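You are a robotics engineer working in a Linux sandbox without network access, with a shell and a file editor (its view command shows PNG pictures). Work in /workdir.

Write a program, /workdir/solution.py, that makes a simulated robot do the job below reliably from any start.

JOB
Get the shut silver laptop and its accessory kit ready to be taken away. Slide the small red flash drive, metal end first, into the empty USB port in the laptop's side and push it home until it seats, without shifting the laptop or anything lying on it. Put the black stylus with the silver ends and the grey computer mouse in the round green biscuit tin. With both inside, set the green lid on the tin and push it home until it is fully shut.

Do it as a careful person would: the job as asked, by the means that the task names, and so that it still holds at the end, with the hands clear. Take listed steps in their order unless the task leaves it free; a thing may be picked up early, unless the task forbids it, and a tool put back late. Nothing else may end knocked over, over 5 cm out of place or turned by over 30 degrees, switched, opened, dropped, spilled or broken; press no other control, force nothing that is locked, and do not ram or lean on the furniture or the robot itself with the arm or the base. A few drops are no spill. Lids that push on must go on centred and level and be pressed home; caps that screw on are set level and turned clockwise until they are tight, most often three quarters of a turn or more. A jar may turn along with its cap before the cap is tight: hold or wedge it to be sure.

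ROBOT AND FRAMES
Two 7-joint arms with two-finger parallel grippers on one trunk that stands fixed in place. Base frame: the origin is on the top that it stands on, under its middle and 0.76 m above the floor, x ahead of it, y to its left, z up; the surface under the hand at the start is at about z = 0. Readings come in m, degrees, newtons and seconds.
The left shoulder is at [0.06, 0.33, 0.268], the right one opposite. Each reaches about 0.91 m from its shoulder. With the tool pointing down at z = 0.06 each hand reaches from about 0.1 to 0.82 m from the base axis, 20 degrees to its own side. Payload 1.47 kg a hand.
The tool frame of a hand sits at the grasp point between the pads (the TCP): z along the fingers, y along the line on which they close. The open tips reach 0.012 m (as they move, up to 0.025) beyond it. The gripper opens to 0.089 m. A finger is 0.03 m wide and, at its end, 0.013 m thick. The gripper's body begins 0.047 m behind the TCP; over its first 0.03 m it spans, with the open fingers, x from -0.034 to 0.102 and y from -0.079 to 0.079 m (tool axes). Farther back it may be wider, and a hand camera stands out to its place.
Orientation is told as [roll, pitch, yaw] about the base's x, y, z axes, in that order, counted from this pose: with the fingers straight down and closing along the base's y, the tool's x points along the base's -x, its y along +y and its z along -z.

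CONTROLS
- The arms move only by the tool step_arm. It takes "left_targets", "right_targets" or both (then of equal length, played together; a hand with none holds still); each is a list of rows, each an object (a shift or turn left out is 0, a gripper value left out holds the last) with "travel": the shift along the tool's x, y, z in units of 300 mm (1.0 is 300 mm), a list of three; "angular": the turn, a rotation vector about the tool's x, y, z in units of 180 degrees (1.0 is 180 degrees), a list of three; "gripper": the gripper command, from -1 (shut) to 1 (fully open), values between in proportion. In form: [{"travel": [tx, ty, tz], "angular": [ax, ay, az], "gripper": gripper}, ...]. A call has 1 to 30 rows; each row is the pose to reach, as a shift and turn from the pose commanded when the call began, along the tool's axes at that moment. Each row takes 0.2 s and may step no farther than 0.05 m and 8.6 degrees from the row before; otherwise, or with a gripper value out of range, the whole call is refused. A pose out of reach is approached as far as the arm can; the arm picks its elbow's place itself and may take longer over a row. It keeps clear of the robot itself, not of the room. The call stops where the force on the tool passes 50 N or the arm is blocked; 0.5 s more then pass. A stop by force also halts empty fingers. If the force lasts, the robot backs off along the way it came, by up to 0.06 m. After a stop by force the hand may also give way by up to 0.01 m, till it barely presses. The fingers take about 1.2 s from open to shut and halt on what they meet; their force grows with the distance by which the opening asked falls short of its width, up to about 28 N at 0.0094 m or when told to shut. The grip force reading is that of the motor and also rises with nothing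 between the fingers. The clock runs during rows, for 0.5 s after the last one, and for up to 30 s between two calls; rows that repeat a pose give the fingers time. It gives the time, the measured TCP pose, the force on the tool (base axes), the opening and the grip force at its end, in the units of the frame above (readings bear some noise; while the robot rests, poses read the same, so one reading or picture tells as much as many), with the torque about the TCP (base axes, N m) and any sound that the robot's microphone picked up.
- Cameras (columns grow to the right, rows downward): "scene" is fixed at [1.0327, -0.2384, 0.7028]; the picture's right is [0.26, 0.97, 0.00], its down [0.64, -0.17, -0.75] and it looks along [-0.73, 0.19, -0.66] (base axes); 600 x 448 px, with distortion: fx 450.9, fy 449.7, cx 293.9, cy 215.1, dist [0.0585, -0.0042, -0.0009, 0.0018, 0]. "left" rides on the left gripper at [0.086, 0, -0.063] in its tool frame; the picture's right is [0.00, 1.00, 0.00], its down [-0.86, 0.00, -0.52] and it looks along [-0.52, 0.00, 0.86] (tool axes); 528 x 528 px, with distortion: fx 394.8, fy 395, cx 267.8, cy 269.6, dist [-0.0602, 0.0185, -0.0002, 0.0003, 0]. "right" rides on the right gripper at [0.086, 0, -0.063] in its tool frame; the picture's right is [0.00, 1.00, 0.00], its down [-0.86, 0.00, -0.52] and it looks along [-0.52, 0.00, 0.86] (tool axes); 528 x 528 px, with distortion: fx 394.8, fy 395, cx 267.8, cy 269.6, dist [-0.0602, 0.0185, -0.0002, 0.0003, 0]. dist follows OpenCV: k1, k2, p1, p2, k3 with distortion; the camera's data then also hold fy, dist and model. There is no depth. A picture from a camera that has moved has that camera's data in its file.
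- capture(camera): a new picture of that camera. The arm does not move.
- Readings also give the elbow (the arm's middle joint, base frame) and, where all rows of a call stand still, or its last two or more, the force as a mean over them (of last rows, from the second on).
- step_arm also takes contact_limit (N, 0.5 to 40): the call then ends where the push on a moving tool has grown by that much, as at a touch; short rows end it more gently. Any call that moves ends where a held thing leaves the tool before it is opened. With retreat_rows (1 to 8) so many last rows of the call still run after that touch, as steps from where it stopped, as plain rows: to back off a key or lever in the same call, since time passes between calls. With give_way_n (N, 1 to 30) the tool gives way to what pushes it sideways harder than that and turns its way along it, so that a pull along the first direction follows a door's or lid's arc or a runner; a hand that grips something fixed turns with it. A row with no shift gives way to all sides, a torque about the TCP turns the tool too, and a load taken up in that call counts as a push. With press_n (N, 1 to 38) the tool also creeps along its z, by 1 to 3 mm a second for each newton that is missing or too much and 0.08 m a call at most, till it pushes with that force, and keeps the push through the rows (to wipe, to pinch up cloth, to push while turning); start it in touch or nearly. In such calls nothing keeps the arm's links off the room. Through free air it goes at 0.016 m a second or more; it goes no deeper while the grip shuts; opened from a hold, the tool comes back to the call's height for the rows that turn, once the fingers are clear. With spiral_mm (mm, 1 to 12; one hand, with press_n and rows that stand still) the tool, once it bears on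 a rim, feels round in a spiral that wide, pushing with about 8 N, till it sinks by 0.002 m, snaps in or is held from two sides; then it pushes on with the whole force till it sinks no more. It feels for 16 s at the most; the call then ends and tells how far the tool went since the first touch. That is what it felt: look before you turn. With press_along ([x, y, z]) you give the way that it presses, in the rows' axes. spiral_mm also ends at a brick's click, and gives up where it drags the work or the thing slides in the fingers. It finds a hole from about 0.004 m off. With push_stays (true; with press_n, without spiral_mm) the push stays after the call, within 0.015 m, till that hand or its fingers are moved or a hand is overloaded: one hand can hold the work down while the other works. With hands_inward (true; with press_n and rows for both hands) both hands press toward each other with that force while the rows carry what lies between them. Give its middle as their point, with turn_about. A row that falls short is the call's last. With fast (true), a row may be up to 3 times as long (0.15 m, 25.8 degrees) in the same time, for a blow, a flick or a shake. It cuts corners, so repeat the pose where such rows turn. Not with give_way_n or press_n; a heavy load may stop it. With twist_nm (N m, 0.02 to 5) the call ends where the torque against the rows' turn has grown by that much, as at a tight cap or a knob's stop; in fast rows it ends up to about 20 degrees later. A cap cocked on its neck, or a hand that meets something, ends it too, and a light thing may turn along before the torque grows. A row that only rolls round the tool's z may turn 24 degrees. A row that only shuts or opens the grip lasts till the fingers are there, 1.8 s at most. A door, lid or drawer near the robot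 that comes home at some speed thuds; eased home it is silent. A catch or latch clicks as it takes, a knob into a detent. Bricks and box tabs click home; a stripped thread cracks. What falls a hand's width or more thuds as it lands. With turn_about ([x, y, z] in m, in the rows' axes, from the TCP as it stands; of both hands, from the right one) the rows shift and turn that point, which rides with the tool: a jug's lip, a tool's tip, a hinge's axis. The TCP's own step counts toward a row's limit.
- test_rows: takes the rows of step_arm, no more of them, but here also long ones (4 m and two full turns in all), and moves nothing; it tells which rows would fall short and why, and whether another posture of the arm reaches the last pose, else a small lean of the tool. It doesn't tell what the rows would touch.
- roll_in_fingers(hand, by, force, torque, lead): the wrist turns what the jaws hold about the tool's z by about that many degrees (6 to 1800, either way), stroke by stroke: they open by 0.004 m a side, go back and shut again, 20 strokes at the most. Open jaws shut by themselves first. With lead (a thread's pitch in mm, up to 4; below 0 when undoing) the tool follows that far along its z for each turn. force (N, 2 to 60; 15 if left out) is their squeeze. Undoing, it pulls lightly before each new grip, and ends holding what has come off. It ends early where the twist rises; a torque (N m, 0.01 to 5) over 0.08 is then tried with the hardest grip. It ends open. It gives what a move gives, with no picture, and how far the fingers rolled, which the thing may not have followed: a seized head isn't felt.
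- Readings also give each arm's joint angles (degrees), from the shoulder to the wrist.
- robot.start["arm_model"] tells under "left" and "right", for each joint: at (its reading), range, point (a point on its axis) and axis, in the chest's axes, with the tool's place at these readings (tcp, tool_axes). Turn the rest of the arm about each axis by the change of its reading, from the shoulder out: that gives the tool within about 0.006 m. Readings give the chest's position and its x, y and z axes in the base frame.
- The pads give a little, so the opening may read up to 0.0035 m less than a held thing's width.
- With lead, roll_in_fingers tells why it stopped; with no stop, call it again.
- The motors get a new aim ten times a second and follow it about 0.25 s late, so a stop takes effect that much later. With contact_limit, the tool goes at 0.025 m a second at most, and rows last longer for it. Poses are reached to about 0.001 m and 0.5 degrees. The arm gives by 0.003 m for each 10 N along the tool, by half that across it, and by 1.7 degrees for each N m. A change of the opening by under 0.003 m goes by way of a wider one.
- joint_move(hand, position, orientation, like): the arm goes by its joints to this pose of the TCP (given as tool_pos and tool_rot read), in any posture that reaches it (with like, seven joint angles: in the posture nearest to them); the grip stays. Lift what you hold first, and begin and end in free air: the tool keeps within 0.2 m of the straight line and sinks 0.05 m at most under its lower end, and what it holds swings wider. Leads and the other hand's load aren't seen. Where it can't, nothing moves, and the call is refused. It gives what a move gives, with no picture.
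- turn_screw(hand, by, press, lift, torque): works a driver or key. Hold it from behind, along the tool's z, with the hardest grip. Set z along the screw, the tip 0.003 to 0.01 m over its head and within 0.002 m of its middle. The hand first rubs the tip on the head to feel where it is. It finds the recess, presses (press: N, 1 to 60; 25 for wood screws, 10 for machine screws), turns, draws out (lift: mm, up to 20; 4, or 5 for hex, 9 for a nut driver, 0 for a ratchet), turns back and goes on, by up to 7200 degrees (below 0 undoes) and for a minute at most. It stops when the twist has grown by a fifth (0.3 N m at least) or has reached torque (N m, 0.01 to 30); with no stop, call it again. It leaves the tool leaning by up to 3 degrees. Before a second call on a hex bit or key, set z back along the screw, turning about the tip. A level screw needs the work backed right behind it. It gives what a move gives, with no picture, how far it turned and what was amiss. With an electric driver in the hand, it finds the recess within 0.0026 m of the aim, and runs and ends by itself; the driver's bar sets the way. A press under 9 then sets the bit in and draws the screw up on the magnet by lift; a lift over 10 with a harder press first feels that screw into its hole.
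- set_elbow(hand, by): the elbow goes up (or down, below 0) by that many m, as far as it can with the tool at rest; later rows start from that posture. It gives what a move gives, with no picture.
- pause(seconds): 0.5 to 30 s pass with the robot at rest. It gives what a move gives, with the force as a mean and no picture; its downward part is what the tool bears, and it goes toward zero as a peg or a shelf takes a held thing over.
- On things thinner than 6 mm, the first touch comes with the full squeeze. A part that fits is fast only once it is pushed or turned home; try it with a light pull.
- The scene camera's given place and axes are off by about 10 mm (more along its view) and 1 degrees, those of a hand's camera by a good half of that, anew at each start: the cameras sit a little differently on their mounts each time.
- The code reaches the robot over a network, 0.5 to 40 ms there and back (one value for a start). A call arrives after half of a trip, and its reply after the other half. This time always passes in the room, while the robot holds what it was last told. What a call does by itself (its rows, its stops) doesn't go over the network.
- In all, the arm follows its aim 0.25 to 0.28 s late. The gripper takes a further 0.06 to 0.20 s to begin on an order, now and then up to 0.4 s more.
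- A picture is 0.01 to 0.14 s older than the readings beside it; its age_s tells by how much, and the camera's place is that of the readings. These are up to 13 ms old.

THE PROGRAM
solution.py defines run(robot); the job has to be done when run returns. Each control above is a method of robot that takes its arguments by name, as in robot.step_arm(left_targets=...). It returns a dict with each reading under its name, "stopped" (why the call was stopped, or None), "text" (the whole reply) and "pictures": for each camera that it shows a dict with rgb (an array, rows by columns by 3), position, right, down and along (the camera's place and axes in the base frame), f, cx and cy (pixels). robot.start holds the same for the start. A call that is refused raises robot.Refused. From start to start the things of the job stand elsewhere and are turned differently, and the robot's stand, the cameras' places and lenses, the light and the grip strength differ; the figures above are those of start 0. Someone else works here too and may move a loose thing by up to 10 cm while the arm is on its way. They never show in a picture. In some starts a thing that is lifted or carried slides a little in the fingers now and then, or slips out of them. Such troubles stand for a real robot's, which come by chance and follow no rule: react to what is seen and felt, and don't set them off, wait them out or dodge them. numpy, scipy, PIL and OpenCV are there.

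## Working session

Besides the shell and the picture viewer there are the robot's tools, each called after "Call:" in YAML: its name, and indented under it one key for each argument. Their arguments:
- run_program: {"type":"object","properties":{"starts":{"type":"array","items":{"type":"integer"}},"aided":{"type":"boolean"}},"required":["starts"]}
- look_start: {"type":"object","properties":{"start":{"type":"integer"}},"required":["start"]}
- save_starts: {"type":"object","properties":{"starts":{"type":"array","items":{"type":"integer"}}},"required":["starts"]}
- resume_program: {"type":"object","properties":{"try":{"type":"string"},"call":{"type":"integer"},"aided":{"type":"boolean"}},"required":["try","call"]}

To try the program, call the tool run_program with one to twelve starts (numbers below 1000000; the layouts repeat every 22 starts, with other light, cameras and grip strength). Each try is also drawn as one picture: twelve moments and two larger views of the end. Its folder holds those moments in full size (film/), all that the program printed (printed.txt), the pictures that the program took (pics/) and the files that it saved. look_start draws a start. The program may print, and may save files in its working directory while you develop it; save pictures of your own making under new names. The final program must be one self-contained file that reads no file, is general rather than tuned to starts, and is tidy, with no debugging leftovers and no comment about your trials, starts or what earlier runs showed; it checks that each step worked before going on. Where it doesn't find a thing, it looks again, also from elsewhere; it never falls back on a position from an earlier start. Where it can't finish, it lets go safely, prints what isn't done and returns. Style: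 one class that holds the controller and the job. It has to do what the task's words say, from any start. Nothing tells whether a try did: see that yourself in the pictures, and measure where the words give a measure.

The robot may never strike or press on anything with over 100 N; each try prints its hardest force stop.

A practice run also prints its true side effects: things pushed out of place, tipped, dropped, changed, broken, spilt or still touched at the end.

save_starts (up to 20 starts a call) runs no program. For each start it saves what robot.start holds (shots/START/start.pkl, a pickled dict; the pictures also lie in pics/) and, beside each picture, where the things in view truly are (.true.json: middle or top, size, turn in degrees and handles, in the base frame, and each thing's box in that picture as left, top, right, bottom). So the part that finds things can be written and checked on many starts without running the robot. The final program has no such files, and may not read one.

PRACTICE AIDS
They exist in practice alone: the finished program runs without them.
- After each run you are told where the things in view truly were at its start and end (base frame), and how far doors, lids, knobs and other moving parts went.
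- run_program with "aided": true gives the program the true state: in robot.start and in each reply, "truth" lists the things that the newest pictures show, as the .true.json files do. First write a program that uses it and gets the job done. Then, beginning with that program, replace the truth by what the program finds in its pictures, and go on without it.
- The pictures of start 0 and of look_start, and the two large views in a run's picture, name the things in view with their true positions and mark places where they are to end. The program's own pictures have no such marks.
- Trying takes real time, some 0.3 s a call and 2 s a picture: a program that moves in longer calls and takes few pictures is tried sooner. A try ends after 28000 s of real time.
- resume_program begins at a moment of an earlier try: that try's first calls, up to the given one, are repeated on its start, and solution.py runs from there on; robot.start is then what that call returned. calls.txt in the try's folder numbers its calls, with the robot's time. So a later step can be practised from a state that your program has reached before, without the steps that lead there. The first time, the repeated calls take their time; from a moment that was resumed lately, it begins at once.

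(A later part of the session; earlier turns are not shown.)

View /workdir/dev/scenes0.png

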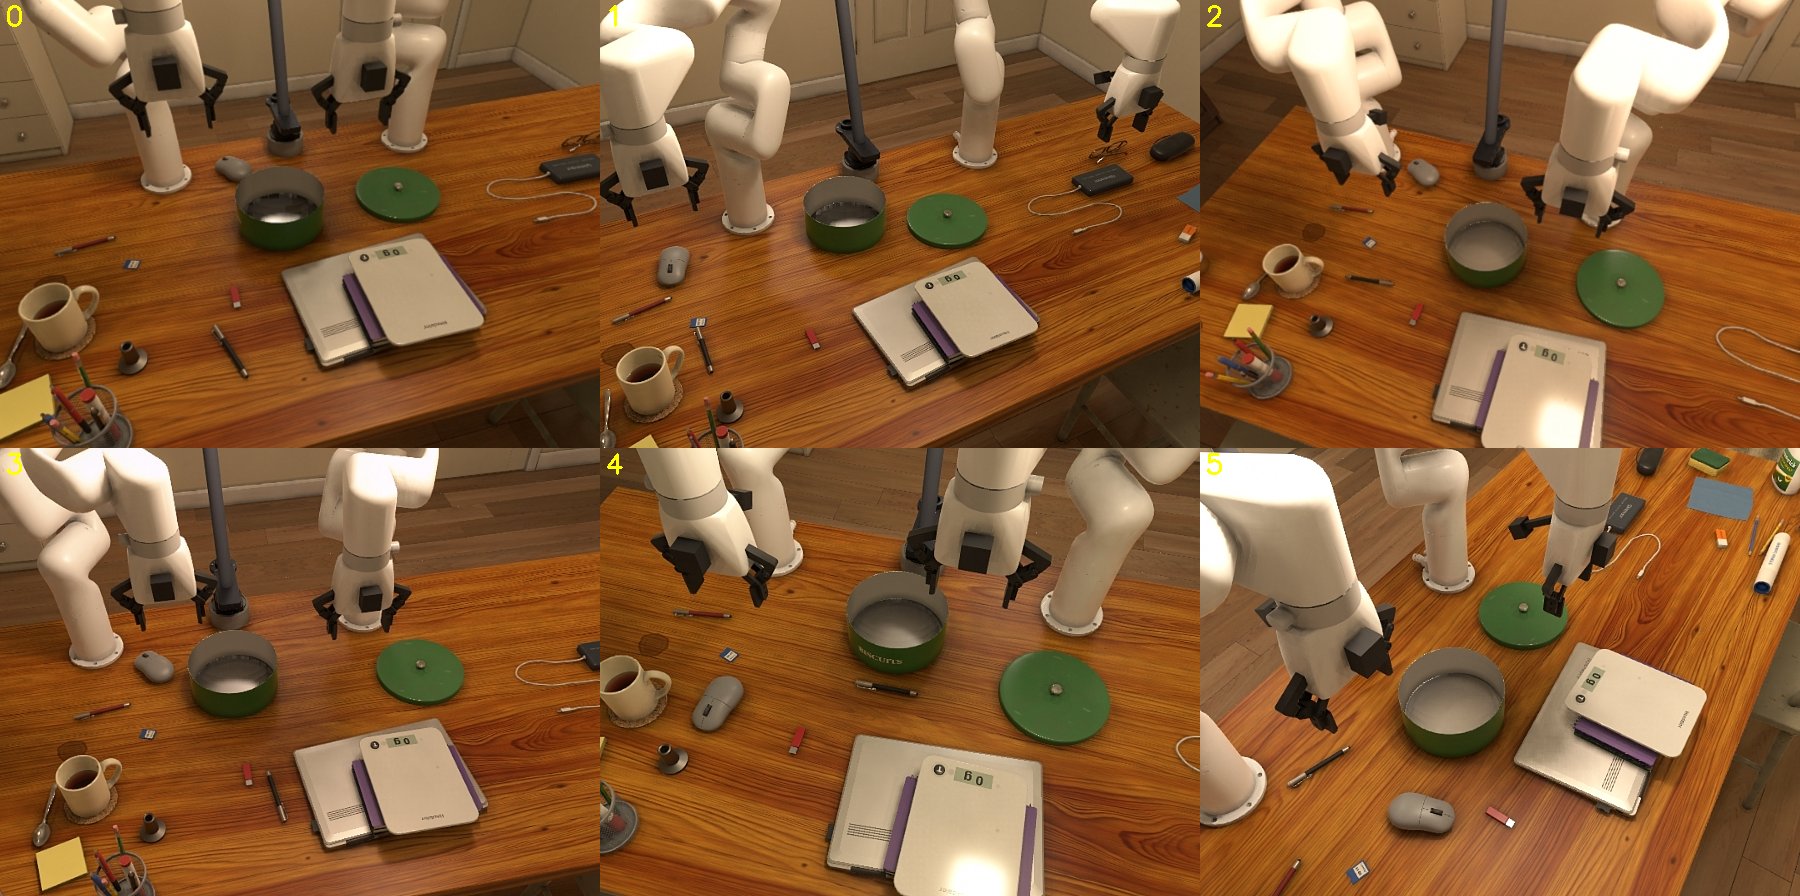

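View /workdir/dev/scenes1.png

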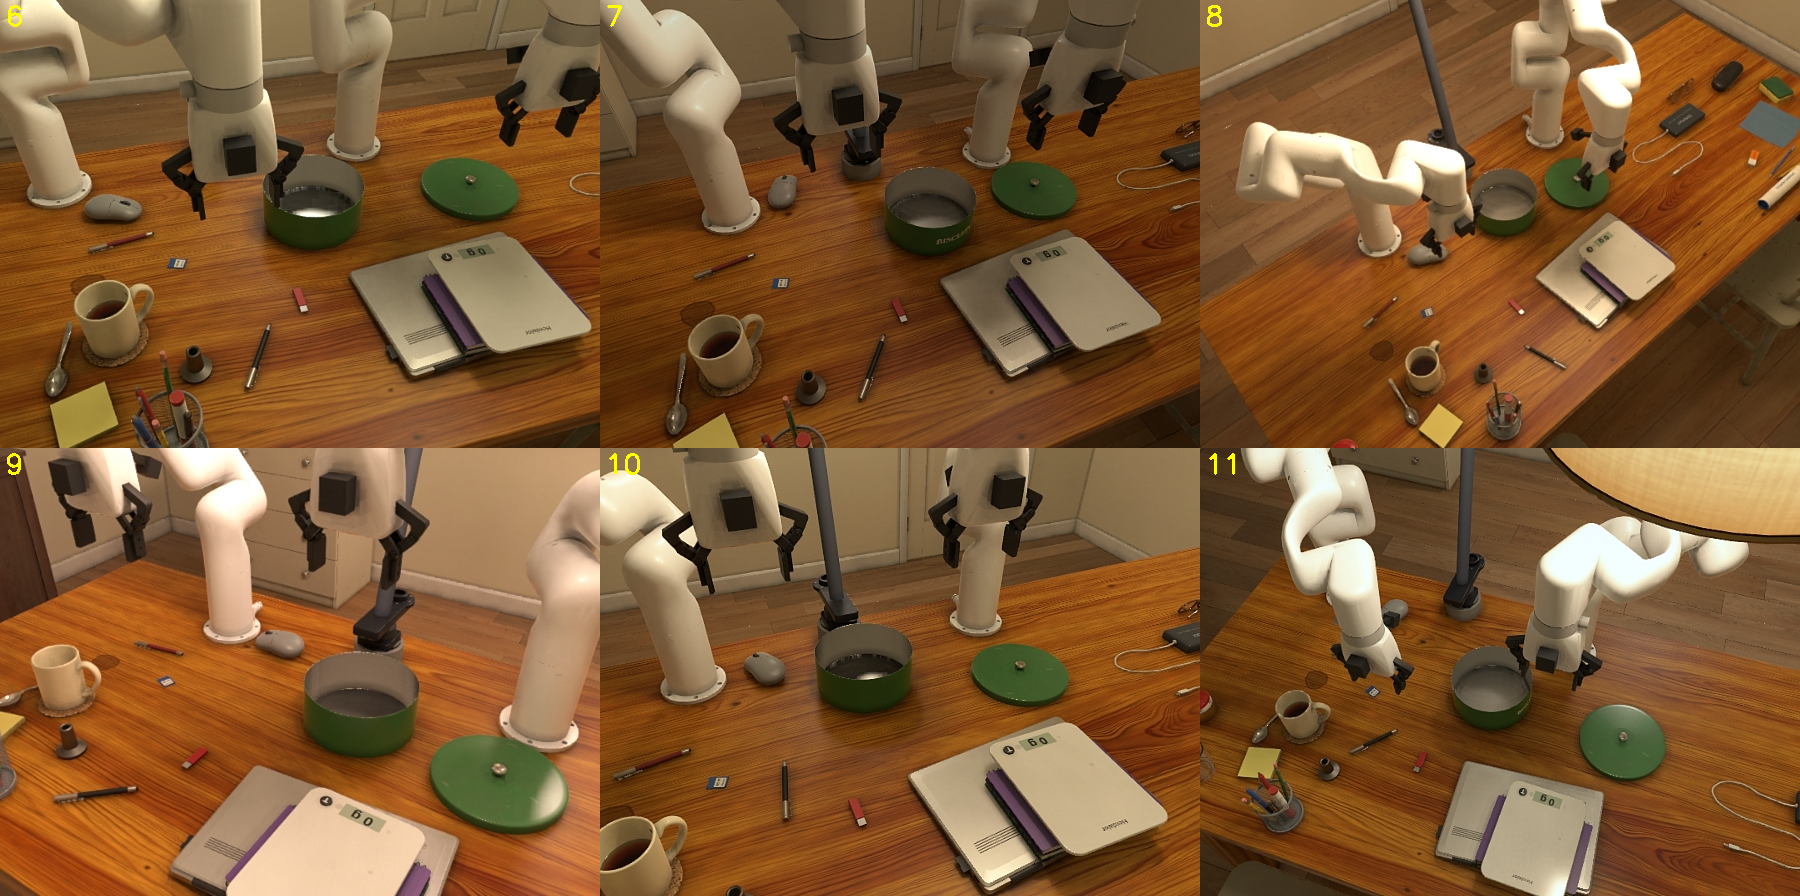

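View /workdir/dev/scenes2.png

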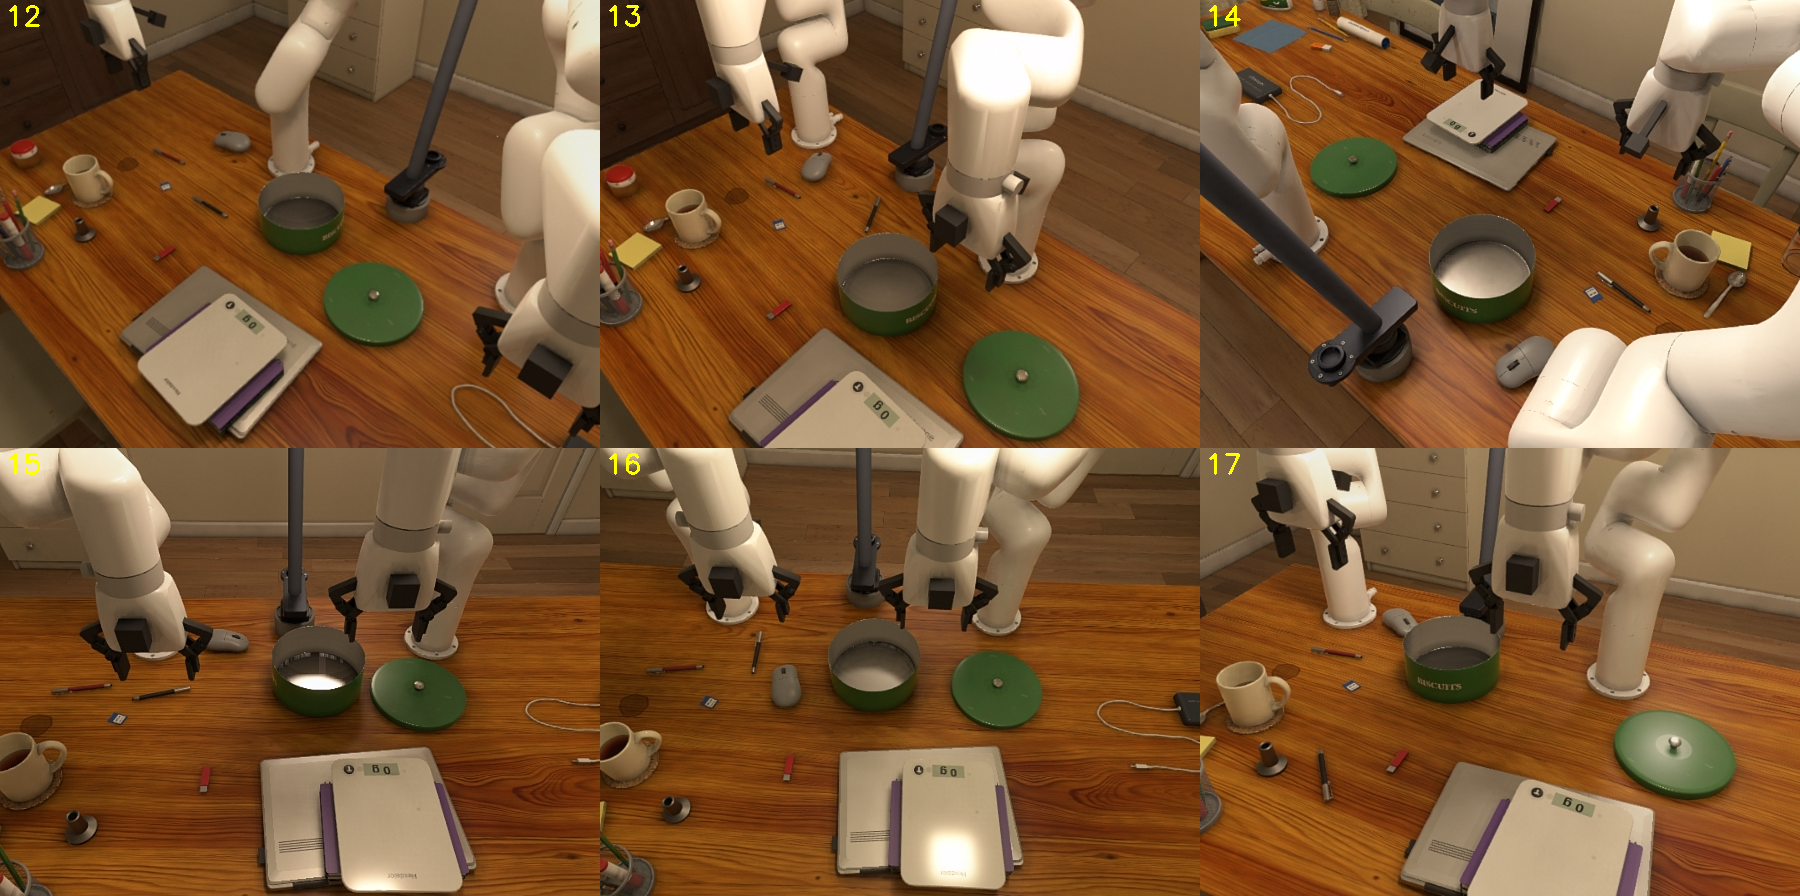

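View /workdir/dev/scenes3.png

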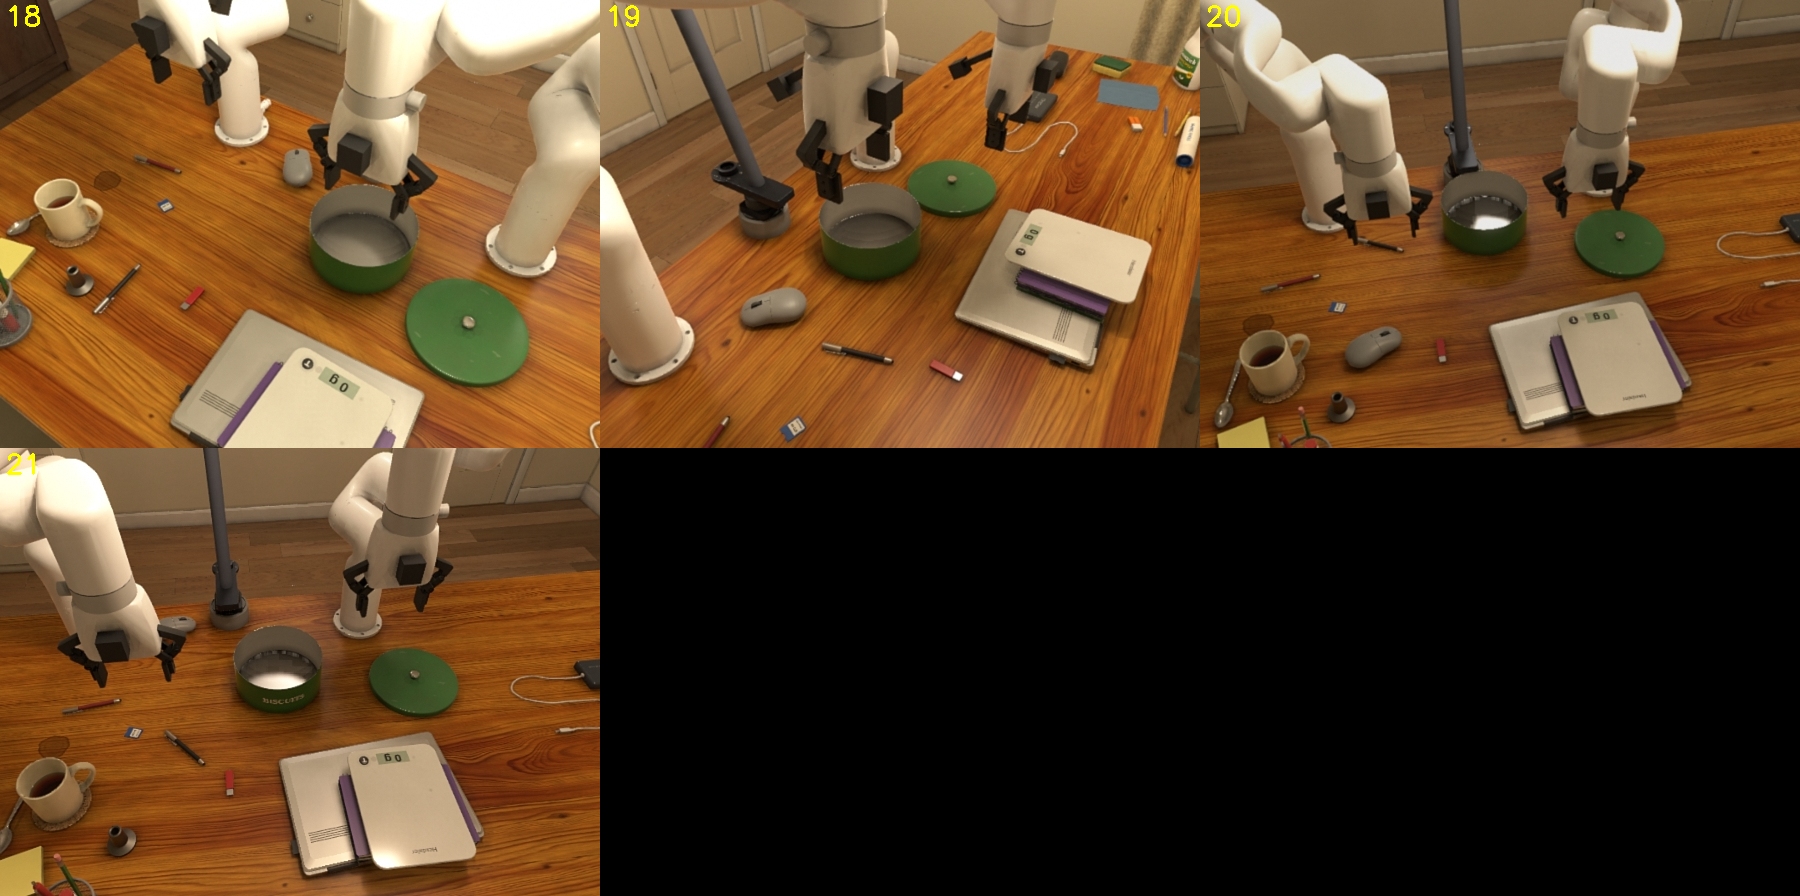

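```bash
cd /workdir; python3 -c "
import json,pickle
for s in range(22):
    T={}
    names=[]
    for c in ['scene','left','right']:
        for t in json.load(open(f'shots/{s}/pics/000_{c}.true.json'))['things']:
            T.setdefault((t['name'],tuple(t.get('centre',t.get('top')))),t)
    d=pickle.load(open(f'shots/{s}/start.pkl','rb'))
    print('==',s,d['left_tool_pos'],d['right_tool_pos'],d['chest position'],d['chest axes'][0])
    for (n,c),t in sorted(T.items()):
        if n in ('stylus','computer mouse','biscuit tin','lid','flash drive','laptop'): print('   ',n,c,t.get('size'),t.get('yaw'),t.get('tilt'))
    print('    others:',[(n,c[:2]) for (n,c) in sorted(T) if n not in ('stylus','computer mouse','biscuit tin','lid','flash drive','laptop','tin','laptop lid','kitchen scale tare button')])
"
```

```text
== 0 [0.3892, 0.044, 0.2962] [0.3822, -0.2604, 0.3376] [0.0, -0.0, 0.268] [1.0, -0.0002, 0.0]
    biscuit tin (0.293, -0.083, 0.043) [0.196, 0.196, 0.085] -11.0 0
    computer mouse (0.079, -0.16, 0.019) [0.063, 0.112, 0.038] 124.0 0
    flash drive (0.486, -0.22, 0.004) [0.015, 0.007, 0.052] -90.0 90
    laptop (0.55, 0.05, 0.007) [0.325, 0.227, 0.014] -85.0 0
    lid (0.28, 0.21, 0.017) [0.202, 0.202, 0.034] -90.0 0
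    stylus (0.601, -0.249, 0.005) [0.122, 0.014, 0.009] -160.0 3
    others: [('kitchen scale', (0.589, 0.09)), ('memory card', (0.342, -0.415)), ('memory card', (0.625, -0.102)), ('mug', (0.48, -0.51)), ('notebook', (0.59, 0.09)), ('notebook', (0.59, 0.09)), ('stylus stand', (0.575, -0.41))]
== 1 [0.4481, 0.4291, 0.2791] [0.3732, -0.5207, 0.3273] [-0.0002, -0.0, 0.2681] [1.0, -0.0002, 0.0]
    biscuit tin (0.191, -0.124, 0.043) [0.196, 0.196, 0.085] -168.0 0
    computer mouse (0.165, -0.528, 0.019) [0.063, 0.112, 0.038] -109.0 0
    stylus (0.262, -0.61, 0.005) [0.122, 0.014, 0.009] -82.0 3
    stylus (0.42, -0.522, 0.005) [0.122, 0.014, 0.009] -180.0 3
    others: [('blue cap', (0.705, 0.471)), ('card tube', (0.702, 0.568)), ('charging cord', (0.373, 0.434)), ('charging plug', (0.45, 0.376)), ('coaster', (0.487, -0.626)), ('eraser', (0.57, 0.61)), ('memory card', (0.342, -0.515)), ('mug', (0.48, -0.61)), ('pencil', (0.669, -0.544)), ('power bank', (0.315, 0.57)), ('stylus stand', (0.575, -0.51))]
== 2 [0.3781, 0.2669, 0.352] [0.3724, -0.1221, 0.308] [-0.0002, 0.0, 0.2679] [1.0, 0.0, 0.0]
    biscuit tin (0.281, 0.082, 0.043) [0.196, 0.196, 0.085] -87.0 0
    computer mouse (0.087, -0.175, 0.019) [0.063, 0.112, 0.038] 151.0 0
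    flash drive (0.486, -0.02, 0.004) [0.015, 0.007, 0.052] -90.0 90
    lid (0.28, 0.41, 0.017) [0.202, 0.202, 0.034] -90.0 0
    stylus (0.262, -0.31, 0.005) [0.122, 0.014, 0.009] -82.0 3
    stylus (0.438, -0.164, 0.005) [0.122, 0.014, 0.009] 97.0 3
    others: [('coaster', (0.488, -0.326)), ('kitchen scale', (0.589, 0.29)), ('memory card', (0.342, -0.215)), ('mug', (0.48, -0.31)), ('notebook', (0.59, 0.29)), ('pencil', (0.669, -0.244)), ('stylus stand', (0.575, -0.21))]
== 3 [0.4122, 0.2104, 0.3014] [0.3739, -0.1167, 0.3464] [0.0002, -0.0, 0.2679] [1.0, -0.0002, 0.0]
    biscuit tin (0.238, -0.015, 0.043) [0.196, 0.196, 0.085] -93.0 0
    computer mouse (0.154, -0.195, 0.019) [0.063, 0.112, 0.038] 127.0 0
    flash drive (0.486, -0.02, 0.004) [0.015, 0.007, 0.052] -90.0 90
    laptop (0.55, 0.25, 0.007) [0.325, 0.227, 0.014] -85.0 0
    lid (0.28, 0.41, 0.017) [0.202, 0.202, 0.034] -90.0 0
    stylus (0.544, 0.03, 0.005) [0.122, 0.014, 0.009] 7.0 3
    others: [('kitchen scale', (0.589, 0.29)), ('memory card', (0.342, -0.215)), ('memory card', (0.625, 0.098)), ('mug', (0.48, -0.31)), ('notebook', (0.59, 0.29)), ('notebook', (0.59, 0.29)), ('stylus stand', (0.575, -0.21))]
== 4 [0.3707, 0.1268, 0.3422] [0.4134, -0.2082, 0.2949] [0.0, 0.0, 0.2678] [1.0, -0.0002, 0.0]
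    biscuit tin (0.208, -0.008, 0.043) [0.196, 0.196, 0.085] 83.0 0
    computer mouse (0.455, -0.281, 0.019) [0.063, 0.112, 0.038] -98.0 0
    flash drive (0.486, -0.12, 0.004) [0.015, 0.007, 0.052] -90.0 90
    stylus (0.343, 0.005, 0.005) [0.122, 0.014, 0.009] -88.0 3
    others: [('coaster', (0.487, -0.426)), ('kitchen scale', (0.589, 0.19)), ('marker pen', (0.697, -0.333)), ('memory card', (0.342, -0.315)), ('mug', (0.48, -0.41)), ('notebook', (0.59, 0.19)), ('pen', (0.683, -0.372)), ('pencil', (0.669, -0.344)), ('stylus stand', (0.575, -0.31))]
== 5 [0.4335, 0.1621, 0.282] [0.3317, -0.2083, 0.363] [-0.0001, -0.0001, 0.2679] [1.0, -0.0002, 0.0]
    biscuit tin (0.298, 0.012, 0.043) [0.196, 0.196, 0.085] 174.0 0
    computer mouse (0.373, -0.189, 0.019) [0.063, 0.112, 0.038] -67.0 0
    flash drive (0.486, -0.12, 0.004) [0.015, 0.007, 0.052] -90.0 90
    laptop (0.55, 0.15, 0.007) [0.325, 0.227, 0.014] -85.0 0
    lid (0.28, 0.31, 0.017) [0.202, 0.202, 0.034] -90.0 0
    stylus (0.162, -0.213, 0.005) [0.122, 0.014, 0.009] -109.0 3
    stylus (0.262, -0.41, 0.005) [0.122, 0.014, 0.009] -82.0 3
    others: [('kitchen scale', (0.589, 0.19)), ('memory card', (0.342, -0.315)), ('memory card', (0.625, -0.002)), ('mug', (0.48, -0.41)), ('notebook', (0.59, 0.19)), ('notebook', (0.59, 0.19))]
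== 6 [0.468, 0.4576, 0.2718] [0.5271, -0.0196, 0.281] [0.0, 0.0001, 0.2679] [1.0, -0.0002, 0.0]
    biscuit tin (0.278, 0.163, 0.043) [0.196, 0.196, 0.085] -90.0 0
    computer mouse (0.169, -0.222, 0.019) [0.063, 0.112, 0.038] -21.0 0
    flash drive (0.486, 0.08, 0.004) [0.015, 0.007, 0.052] -90.0 90
    laptop (0.55, 0.35, 0.007) [0.325, 0.227, 0.014] -85.0 0
    stylus (0.576, -0.01, 0.005) [0.122, 0.014, 0.009] -29.0 3
    others: [('kitchen scale', (0.589, 0.39)), ('marker pen', (0.697, -0.133)), ('notebook', (0.59, 0.39)), ('notebook', (0.59, 0.39)), ('pen', (0.683, -0.172)), ('pen', (0.719, -0.128)), ('pencil', (0.669, -0.144)), ('stylus stand', (0.575, -0.11))]
== 7 [0.4145, 0.2056, 0.3226] [0.3675, -0.1355, 0.3396] [-0.0001, -0.0001, 0.2679] [1.0, -0.0002, 0.0]
    biscuit tin (0.24, 0.078, 0.043) [0.196, 0.196, 0.085] 101.0 0
    computer mouse (0.032, -0.205, 0.019) [0.063, 0.112, 0.038] 70.0 0
    flash drive (0.436, -0.07, 0.004) [0.015, 0.007, 0.052] -90.0 90
    laptop (0.5, 0.2, 0.007) [0.325, 0.227, 0.014] -85.0 0
    stylus (0.523, -0.151, 0.005) [0.122, 0.014, 0.009] -39.0 3
    others: [('kitchen scale', (0.539, 0.24)), ('memory card', (0.292, -0.265)), ('memory card', (0.575, 0.048)), ('mug', (0.43, -0.36)), ('notebook', (0.54, 0.24)), ('notebook', (0.54, 0.24)), ('pencil', (0.619, -0.294)), ('stylus stand', (0.525, -0.26))]
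== 8 [0.4386, 0.1481, 0.2714] [0.3713, -0.2765, 0.3034] [-0.0001, -0.0001, 0.268] [1.0, -0.0002, 0.0]
    biscuit tin (0.212, 0.019, 0.043) [0.196, 0.196, 0.085] 166.0 0
    computer mouse (0.198, -0.255, 0.019) [0.063, 0.112, 0.038] -29.0 0
    flash drive (0.486, -0.17, 0.004) [0.015, 0.007, 0.052] -90.0 90
    laptop (0.55, 0.1, 0.007) [0.325, 0.227, 0.014] -85.0 0
    lid (0.28, 0.26, 0.017) [0.202, 0.202, 0.034] -90.0 0
    stylus (0.262, -0.46, 0.005) [0.122, 0.014, 0.009] -82.0 3
    stylus (0.64, -0.207, 0.005) [0.122, 0.014, 0.009] 19.0 3
    others: [('kitchen scale', (0.589, 0.14)), ('memory card', (0.342, -0.365)), ('mug', (0.48, -0.46)), ('notebook', (0.59, 0.14)), ('notebook', (0.59, 0.14)), ('stylus stand', (0.575, -0.36))]
== 9 [0.3736, 0.1173, 0.3723] [0.4455, -0.2189, 0.357] [-0.0001, 0.0001, 0.2679] [1.0, -0.0002, 0.0]
    biscuit tin (0.204, 0.061, 0.043) [0.196, 0.196, 0.085] -114.0 0
    computer mouse (0.073, -0.194, 0.019) [0.063, 0.112, 0.038] 179.0 0
    flash drive (0.436, -0.12, 0.004) [0.015, 0.007, 0.052] -90.0 90
    stylus (0.576, -0.193, 0.005) [0.122, 0.014, 0.009] -48.0 3
    others: [('kitchen scale', (0.539, 0.19)), ('marker pen', (0.647, -0.333)), ('mug', (0.43, -0.41)), ('notebook', (0.54, 0.19)), ('pen', (0.633, -0.372)), ('pen', (0.659, -0.376)), ('pen', (0.669, -0.328)), ('pencil', (0.619, -0.344)), ('pencil', (0.682, -0.355)), ('stylus stand', (0.525, -0.31))]
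== 10 [0.3716, 0.1227, 0.3533] [0.3332, -0.2055, 0.3578] [-0.0001, -0.0001, 0.2681] [1.0, -0.0002, 0.0]
    biscuit tin (0.18, -0.001, 0.043) [0.196, 0.196, 0.085] -87.0 0
    computer mouse (0.072, -0.189, 0.019) [0.063, 0.112, 0.038] 112.0 0
    flash drive (0.486, -0.12, 0.004) [0.015, 0.007, 0.052] -90.0 90
    laptop (0.55, 0.15, 0.007) [0.325, 0.227, 0.014] -85.0 0
    lid (0.28, 0.31, 0.017) [0.202, 0.202, 0.034] -90.0 0
    stylus (0.262, -0.41, 0.005) [0.122, 0.014, 0.009] -82.0 3
    stylus (0.399, -0.213, 0.005) [0.122, 0.014, 0.009] -11.0 3
    others: [('kitchen scale', (0.589, 0.19)), ('memory card', (0.342, -0.315)), ('memory card', (0.625, -0.002)), ('mug', (0.48, -0.41)), ('notebook', (0.59, 0.19)), ('notebook', (0.59, 0.19)), ('stylus stand', (0.575, -0.31))]
== 11 [0.4013, 0.3468, 0.3659] [0.4627, 0.0102, 0.2779] [0.0, 0.0, 0.2681] [1.0, -0.0002, 0.0]
    biscuit tin (0.257, 0.177, 0.043) [0.196, 0.196, 0.085] 174.0 0
    computer mouse (0.102, -0.176, 0.019) [0.063, 0.112, 0.038] -108.0 0
    flash drive (0.486, 0.08, 0.004) [0.015, 0.007, 0.052] -90.0 90
    stylus (0.472, -0.045, 0.005) [0.122, 0.014, 0.009] -41.0 3
    others: [('coaster', (0.487, -0.226)), ('kitchen scale', (0.589, 0.39)), ('marker pen', (0.697, -0.133)), ('memory card', (0.342, -0.115)), ('mug', (0.48, -0.21)), ('pen', (0.683, -0.172)), ('pen', (0.719, -0.128)), ('pencil', (0.669, -0.144)), ('pencil', (0.732, -0.155)), ('stylus stand', (0.575, -0.11))]
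== 12 [0.4481, 0.4291, 0.305] [0.3857, -0.4531, 0.3586] [-0.0, 0.0001, 0.2682] [1.0, 0.0, 0.0]
    biscuit tin (0.209, -0.152, 0.043) [0.196, 0.196, 0.085] -172.0 0
    computer mouse (0.106, -0.518, 0.019) [0.063, 0.112, 0.038] -165.0 0
    flash drive (0.486, -0.32, 0.004) [0.015, 0.007, 0.052] -90.0 90
    stylus (0.262, -0.61, 0.005) [0.122, 0.014, 0.009] -82.0 3
    stylus (0.319, -0.363, 0.005) [0.122, 0.014, 0.009] -86.0 3
    others: [('blue cap', (0.705, 0.471)), ('charging cord', (0.373, 0.434)), ('charging plug', (0.45, 0.376)), ('coaster', (0.488, -0.626)), ('eraser', (0.57, 0.61)), ('memory card', (0.342, -0.515)), ('mug', (0.48, -0.61)), ('pencil', (0.669, -0.544)), ('power bank', (0.315, 0.57)), ('stylus stand', (0.575, -0.51))]
== 13 [0.3571, 0.4123, 0.3259] [0.3908, -0.0275, 0.3301] [-0.0001, 0.0001, 0.268] [1.0, -0.0002, 0.0]
    biscuit tin (0.307, 0.209, 0.043) [0.196, 0.196, 0.085] -178.0 0
    computer mouse (0.151, -0.206, 0.019) [0.063, 0.112, 0.038] 121.0 0
    flash drive (0.486, 0.08, 0.004) [0.015, 0.007, 0.052] -90.0 90
    laptop (0.55, 0.35, 0.007) [0.325, 0.227, 0.014] -85.0 0
    lid (0.28, 0.51, 0.017) [0.202, 0.202, 0.034] -90.0 0
    stylus (0.169, 0.017, 0.005) [0.122, 0.014, 0.009] -150.0 3
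    others: [('kitchen scale', (0.589, 0.39)), ('memory card', (0.342, -0.115)), ('mug', (0.48, -0.21)), ('notebook', (0.59, 0.39)), ('notebook', (0.59, 0.39)), ('pencil', (0.669, -0.144)), ('stylus stand', (0.575, -0.11))]
== 14 [0.4281, 0.1754, 0.2649] [0.452, -0.2079, 0.2722] [-0.0, 0.0001, 0.268] [1.0, -0.0002, 0.0]
    biscuit tin (0.23, -0.03, 0.043) [0.196, 0.196, 0.085] -82.0 0
    computer mouse (0.142, -0.203, 0.019) [0.063, 0.112, 0.038] 71.0 0
    laptop (0.55, 0.25, 0.007) [0.325, 0.227, 0.014] -85.0 0
    stylus (0.38, -0.257, 0.005) [0.122, 0.014, 0.009] 83.0 3
    others: [('coaster', (0.487, -0.326)), ('kitchen scale', (0.589, 0.29)), ('memory card', (0.342, -0.215)), ('mug', (0.48, -0.31)), ('notebook', (0.59, 0.29)), ('notebook', (0.59, 0.29)), ('pen', (0.683, -0.272)), ('pencil', (0.669, -0.244)), ('stylus stand', (0.575, -0.21))]
== 15 [0.3723, 0.1217, 0.3046] [0.4141, -0.2067, 0.2695] [-0.0001, -0.0001, 0.2682] [1.0, -0.0002, 0.0]
    biscuit tin (0.194, 0.046, 0.043) [0.196, 0.196, 0.085] 0.0 0
    computer mouse (0.07, -0.166, 0.019) [0.063, 0.112, 0.038] -7.0 0
    flash drive (0.436, -0.17, 0.004) [0.015, 0.007, 0.052] -90.0 90
    laptop (0.5, 0.1, 0.007) [0.325, 0.227, 0.014] -85.0 0
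    stylus (0.225, -0.29, 0.005) [0.122, 0.014, 0.009] 105.0 3
    others: [('kitchen scale', (0.539, 0.14)), ('memory card', (0.292, -0.365)), ('memory card', (0.575, -0.052)), ('mug', (0.43, -0.46)), ('notebook', (0.54, 0.14)), ('notebook', (0.54, 0.14)), ('pencil', (0.619, -0.394)), ('stylus stand', (0.525, -0.36))]
== 16 [0.3658, 0.1397, 0.3318] [0.3637, -0.1452, 0.3335] [-0.0001, 0.0, 0.268] [1.0, -0.0002, 0.0]
    biscuit tin (0.253, 0.037, 0.043) [0.196, 0.196, 0.085] -31.0 0
    computer mouse (0.299, -0.156, 0.019) [0.063, 0.112, 0.038] 105.0 0
    flash drive (0.486, -0.12, 0.004) [0.015, 0.007, 0.052] -90.0 90
    laptop (0.55, 0.15, 0.007) [0.325, 0.227, 0.014] -85.0 0
    lid (0.28, 0.31, 0.017) [0.202, 0.202, 0.034] -90.0 0
    stylus (0.205, -0.243, 0.005) [0.122, 0.014, 0.009] -177.0 3
    others: [('kitchen scale', (0.589, 0.19)), ('memory card', (0.342, -0.315)), ('mug', (0.48, -0.41)), ('notebook', (0.59, 0.19)), ('notebook', (0.59, 0.19)), ('pencil', (0.669, -0.344)), ('stylus stand', (0.575, -0.31))]
== 17 [0.3944, 0.2422, 0.3016] [0.3739, -0.1165, 0.3351] [-0.0002, 0.0, 0.2681] [1.0, -0.0002, 0.0]
    biscuit tin (0.173, 0.007, 0.043) [0.196, 0.196, 0.085] 99.0 0
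    computer mouse (0.058, -0.186, 0.019) [0.063, 0.112, 0.038] -30.0 0
    flash drive (0.436, 0.03, 0.004) [0.015, 0.007, 0.052] -90.0 90
    laptop (0.5, 0.3, 0.007) [0.325, 0.227, 0.014] -85.0 0
    stylus (0.507, -0.067, 0.005) [0.122, 0.014, 0.009] 43.0 3
    others: [('coaster', (0.437, -0.276)), ('kitchen scale', (0.539, 0.34)), ('memory card', (0.292, -0.165)), ('memory card', (0.575, 0.148)), ('mug', (0.43, -0.26)), ('notebook', (0.54, 0.34)), ('notebook', (0.54, 0.34)), ('pencil', (0.619, -0.194)), ('stylus stand', (0.525, -0.16))]
== 18 [0.368, 0.1337, 0.3216] [0.3477, -0.1804, 0.3584] [0.0, -0.0, 0.2681] [1.0, 0.0, 0.0]
    biscuit tin (0.226, 0.079, 0.043) [0.196, 0.196, 0.085] -8.0 0
    computer mouse (0.107, -0.143, 0.019) [0.063, 0.112, 0.038] 126.0 0
    flash drive (0.486, -0.12, 0.004) [0.015, 0.007, 0.052] -90.0 90
    laptop (0.55, 0.15, 0.007) [0.325, 0.227, 0.014] -85.0 0
    lid (0.28, 0.31, 0.017) [0.202, 0.202, 0.034] -90.0 0
    stylus (0.262, -0.41, 0.005) [0.122, 0.014, 0.009] -82.0 3
    stylus (0.542, -0.245, 0.005) [0.122, 0.014, 0.009] 3.0 3
    others: [('kitchen scale', (0.589, 0.19)), ('memory card', (0.342, -0.315)), ('memory card', (0.625, -0.002)), ('mug', (0.48, -0.41)), ('notebook', (0.59, 0.19)), ('notebook', (0.59, 0.19))]
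== 19 [0.4307, 0.1693, 0.2771] [0.3601, -0.1533, 0.3638] [-0.0001, 0.0001, 0.2681] [1.0, 0.0, 0.0]
    biscuit tin (0.226, 0.061, 0.043) [0.196, 0.196, 0.085] 167.0 0
    computer mouse (0.178, -0.172, 0.019) [0.063, 0.112, 0.038] 134.0 0
    flash drive (0.486, -0.12, 0.004) [0.015, 0.007, 0.052] -90.0 90
    laptop (0.55, 0.15, 0.007) [0.325, 0.227, 0.014] -85.0 0
    lid (0.28, 0.31, 0.017) [0.202, 0.202, 0.034] -90.0 0
    stylus (0.351, -0.169, 0.005) [0.122, 0.014, 0.009] -164.0 3
    others: [('kitchen scale', (0.589, 0.19)), ('memory card', (0.342, -0.315)), ('memory card', (0.625, -0.002)), ('mug', (0.48, -0.41)), ('notebook', (0.59, 0.19)), ('notebook', (0.59, 0.19)), ('stylus stand', (0.575, -0.31))]
== 20 [0.4344, 0.1602, 0.2981] [0.4213, -0.1916, 0.2855] [-0.0002, 0.0001, 0.268] [1.0, -0.0002, 0.0]
    biscuit tin (0.162, 0.024, 0.043) [0.196, 0.196, 0.085] -90.0 0
    computer mouse (0.459, -0.246, 0.019) [0.063, 0.112, 0.038] 27.0 0
    flash drive (0.486, -0.12, 0.004) [0.015, 0.007, 0.052] -90.0 90
    laptop (0.55, 0.15, 0.007) [0.325, 0.227, 0.014] -85.0 0
    lid (0.28, 0.31, 0.017) [0.202, 0.202, 0.034] -90.0 0
    stylus (0.187, -0.223, 0.005) [0.122, 0.014, 0.009] -119.0 3
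    others: [('kitchen scale', (0.589, 0.19)), ('memory card', (0.342, -0.315)), ('mug', (0.48, -0.41)), ('notebook', (0.59, 0.19)), ('notebook', (0.59, 0.19)), ('pencil', (0.669, -0.344)), ('stylus stand', (0.575, -0.31))]
== 21 [0.3673, 0.2815, 0.3222] [0.443, -0.1339, 0.2917] [0.0, 0.0, 0.2681] [1.0, 0.0, 0.0]
    biscuit tin (0.234, 0.103, 0.043) [0.196, 0.196, 0.085] 91.0 0
    computer mouse (0.035, -0.144, 0.019) [0.063, 0.112, 0.038] 18.0 0
    flash drive (0.486, -0.02, 0.004) [0.015, 0.007, 0.052] -90.0 90
    lid (0.28, 0.41, 0.017) [0.202, 0.202, 0.034] -90.0 0
    stylus (0.396, -0.109, 0.005) [0.122, 0.014, 0.009] -138.0 3
    others: [('coaster', (0.488, -0.326)), ('kitchen scale', (0.589, 0.29)), ('marker pen', (0.697, -0.233)), ('memory card', (0.342, -0.215)), ('mug', (0.48, -0.31)), ('pen', (0.683, -0.272)), ('pencil', (0.669, -0.244)), ('stylus stand', (0.575, -0.21))]
```

```bash
cd /workdir; cat > dev/base.py <<'EOF'
import numpy as np, pickle, os, time
from scipy.spatial.transform import Rotation as Rot
R0=np.diag([-1.,1.,-1.])
def rot(r,p,y): return Rot.from_euler('xyz',[r,p,y],degrees=True).as_matrix()@R0
class B:
    def __init__(s,robot):
        s.r=robot; s.last=robot.start; s.n=0; s.truth={}
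        s.note(robot.start)
    def note(s,rep):
        for t in rep.get('truth',[]) or []:
            s.truth.setdefault(t['name'],t)
    def pose(s,h):
        return np.array(s.last[h+'_tool_pos']),rot(*s.last[h+'_tool_rot'])
    def rows(s,h,p,R,g=None,step=0.04,ang=7.5):
        p0,R0_=s.pose(h)
        d=R0_.T@(np.array(p)-p0); w=Rot.from_matrix(R0_.T@R).as_rotvec(degrees=True)
        n=max(1,int(np.ceil(max(np.linalg.norm(d)/step,np.linalg.norm(w)/ang))))
        rows=[dict(travel=list(d*k/n/0.3),angular=list(w*k/n/180)) for k in range(1,n+1)]
        if g is not None:
            for r in rows: r['gripper']=g
        return rows
    def go(s,h,p,R,g=None,step=0.04,ang=7.5,**kw):
        while True:
            rows=s.rows(h,p,R,g,step,ang)
            s.last=s.r.step_arm(**{h+'_targets':rows[:30]},**kw)
            if len(rows)<=30 or s.last['stopped']: break
        s.show(h); return s.last
    def show(s,h):
        L=s.last
        print(h,L['time'],L[h+'_tool_pos'],L[h+'_tool_rot'],'F',L[h+'_ft_force'],'T',L[h+'_torque'],'w',L[h+'_grip_width'],L[h+'_grip_force'],L[h+'_joint angles'],L['stopped'],L.get('sound'))
    def grip(s,h,g,**kw):
        s.last=s.r.step_arm(**{h+'_targets':[dict(gripper=g)]},**kw); s.show(h)
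    def snap(s,c,name=None):
        rep=s.r.capture(camera=c); s.note(rep)
        pickle.dump(rep,open(f'{name or s.n}.pkl','wb')); s.n+=1
        return rep
EOF
cat > dev/e1.py <<'EOF'
def run(robot):
    print(os.getcwd(),os.listdir('.'),dir(robot))
    print(robot.start.get('truth'))
    b=B(robot)
    t=time.time()
    r=b.go('right',[0.486,-0.22,0.12],rot(0,0,0))
    print(time.time()-t,r.keys(),r['text'],list(r['pictures']))
    t=time.time()
    r=b.snap('right'); print(time.time()-t,r.keys(),r['text'])
    b.go('left',[0.28,0.21,0.2],rot(0,0,0)); b.snap('left')
    b.go('left',[0.28,0.21,0.08],rot(0,0,0)); b.snap('left')
    b.go('left',[0.28,0.33,0.3],rot(0,0,0))
    b.go('right',[0.486,-0.22,0.05],rot(0,0,0)); b.snap('right')
    b.go('right',[0.55,-0.16,0.12],rot(0,0,95)); b.snap('right')
    b.go('right',[0.55,-0.16,0.05],rot(0,0,95)); b.snap('right')
    b.go('right',[0.55,-0.16,0.05],rot(25,0,5)@Rot.from_euler('z',-90,degrees=True).as_matrix()); b.snap('right')
    b.go('right',[0.55,-0.16,0.05],rot(0,0,95),g=-1); b.grip('right',-1); b.snap('right')
    b.snap('scene')
    print(robot.test_rows(right_targets=b.rows('right',[0.079,-0.16,0.2],rot(0,0,124),step=1,ang=90)))
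EOF
cat dev/base.py dev/e1.py > solution.py
```

```text
(no output)
```

Call:
run_program:
  starts: [0]
  aided: true

```text
start 0: the program ran to its end; ended at 14 s after 20 calls; force stops 0; side effects: none; picture: runs/003_start0/film.png
truly, at the start (base frame, m): stylus middle [0.601, -0.249, 0.005], turned -160.0 degrees; tin top [0.293, -0.083, 0.004], turned -11.0 degrees; computer mouse middle [0.079, -0.16, 0.019], turned 124.0 degrees; biscuit tin middle [0.293, -0.083, 0.043], turned -11.0 degrees; kitchen scale tare button middle [0.503, 0.035, 0.06], slid to -0.0 (shut 0.0, open 0.002); kitchen scale middle [0.589, 0.09, 0.053], turned -90.0 degrees; laptop lid middle [0.548, 0.05, 0.014], turned to -0.0 degrees (shut 0.0, open 105.0); notebook middle [0.59, 0.09, 0.037], turned 0.0 degrees; laptop middle [0.55, 0.05, 0.007], turned -85.0 degrees; notebook middle [0.59, 0.09, 0.025], turned 0.0 degrees; lid middle [0.28, 0.21, 0.017], turned -90.0 degrees; flash drive middle [0.486, -0.22, 0.004], turned -90.0 degrees; memory card middle [0.342, -0.415, 0.001], turned -20.0 degrees; memory card middle [0.625, -0.102, 0.009], turned 5.0 degrees; mug middle [0.48, -0.51, 0.053], turned 115.0 degrees; stylus stand middle [0.575, -0.41, 0.025], turned -90.0 degrees
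truly, at the end (base frame, m): stylus middle [0.601, -0.249, 0.005], turned -160.0 degrees; tin top [0.293, -0.083, 0.004], turned -11.0 degrees; biscuit tin middle [0.293, -0.083, 0.043], turned -11.0 degrees; flash drive middle [0.486, -0.22, 0.004], turned -90.0 degrees; memory card middle [0.625, -0.102, 0.009], turned 5.0 degrees; kitchen scale tare button middle [0.503, 0.035, 0.06], slid to -0.0 (shut 0.0, open 0.002); stylus stand middle [0.575, -0.41, 0.025], turned -90.0 degrees; laptop lid middle [0.548, 0.05, 0.014], turned to -0.0 degrees (shut 0.0, open 105.0); laptop middle [0.55, 0.05, 0.007], turned -85.0 degrees; kitchen scale middle [0.589, 0.09, 0.053], turned -90.0 degrees; notebook middle [0.59, 0.09, 0.037], turned 0.0 degrees; notebook middle [0.59, 0.09, 0.025], turned 0.0 degrees; pencil middle [0.669, -0.444, 0.089], turned -9.0 degrees; marker pen middle [0.697, -0.433, 0.072], turned 37.0 degrees; lid middle [0.28, 0.21, 0.017], turned -90.0 degrees; pen middle [0.719, -0.428, 0.075], turned -132.0 degrees
truly, parts that move: kitchen scale tare button slides from 0 (shut) to 2 (open) mm: -0 at the start, -0 to -0 on the way, -0 at the end; laptop lid turns from 0 (shut) to 105 (open) degrees: -0 at the start, -0 to -0 on the way, -0 at the end
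row 1 (row 1: joint 7 at its end (1 is at the shoulder); short by 0.439 m and 61.0 degrees; another posture of the arm reaches the last pose)', 'truth': [{'name': 'stylus', 'centre': [0.601, -0.249, 0.005], 'size': [0.122, 0.014, 0.009], 'yaw': -160.0, 'tilt': 3, 'foot_top_z': [0.0, 0.01]}, {'name': 'tin', 'top': [0.293, -0.083, 0.004], 'size': [0.143, 0.143], 'yaw': -11.0}, {'name': 'biscuit tin', 'centre': [0.293, -0.083, 0.043], 'size': [0.196, 0.196, 0.085], 'yaw': -11.0, 'tilt': 0, 'foot_top_z': [0.0, 0.085]}, {'name': 'flash drive', 'centre': [0.486, -0.22, 0.004], 'size': [0.015, 0.007, 0.052], 'yaw': -90.0, 'tilt': 90, 'foot_top_z': [0.0, 0.007]}, {'name': 'memory card', 'centre': [0.625, -0.102, 0.009], 'size': [0.024, 0.002, 0.032], 'yaw': 5.0, 'tilt': 90, 'foot_top_z': [0.008, 0.01]}, {'name': 'kitchen scale tare button', 'centre': [0.503, 0.035, 0.06], 'handles': [[0.503, 0.035, 0.062]], 'moves': 'slides', 'axis': [0.03, 0.0, -1.0], 'now': -0.0, 'shut_open': [0.0, 0.002]}, {'name': 'stylus stand', 'centre': [0.575, -0.41, 0.025], 'size': [0.048, 0.048, 0.05], 'yaw': -90.0, 'tilt': 0, 'foot_top_z': [0.0, 0.05]}, {'name': 'laptop lid', 'centre': [0.548, 0.05, 0.014], 'handles': [[0.436, 0.04, 0.01]], 'moves': 'turns', 'axis': [-0.09, 1.0, 0.0], 'pivot': [0.66, 0.059, 0.009], 'now': -0.0, 'shut_open': [0.0, 105.0]}, {'name': 'laptop', 'centre': [0.55, 0.05, 0.007], 'size': [0.325, 0.227, 0.014], 'yaw': -85.0, 'tilt': 0, 'foot_top_z': [0.0, 0.015]}, {'name': 'kitchen scale', 'centre': [0.589, 0.09, 0.053], 'size': [0.17, 0.22, 0.018], 'yaw': -90.0, 'tilt': 2, 'foot_top_z': [0.04, 0.066]}, {'name': 'notebook', 'centre': [0.59, 0.09, 0.037], 'size': [0.155, 0.21, 0.013], 'yaw': 0.0, 'tilt': 2, 'foot_top_z': [0.028, 0.047]}, {'name': 'notebook', 'centre': [0.59, 0.09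, 0.025], 'size': [0.155, 0.21, 0.013], 'yaw': 0.0, 'tilt': 2, 'foot_top_z': [0.015, 0.034]}, {'name': 'pencil', 'centre': [0.669, -0.444, 0.089], 'size': [0.172, 0.008, 0.008], 'yaw': -9.0, 'tilt': 83, 'foot_top_z': [0.004, 0.175]}, {'name': 'marker pen', 'centre': [0.697, -0.433, 0.072], 'size': [0.135, 0.02, 0.018], 'yaw': 37.0, 'tilt': 90, 'foot_top_z': [0.004, 0.139]}, {'name': 'lid', 'centre': [0.28, 0.21, 0.017], 'size': [0.202, 0.202, 0.034], 'yaw': -90.0, 'tilt': 0, 'foot_top_z': [0.0, 0.034], 'handles': [[0.28, 0.21, 0.029]]}, {'name': 'pen', 'centre': [0.719, -0.428, 0.075], 'size': [0.142, 0.012, 0.01], 'yaw': -132.0, 'tilt': 91, 'foot_top_z': [0.003, 0.146]}], 'pictures': {}}
```

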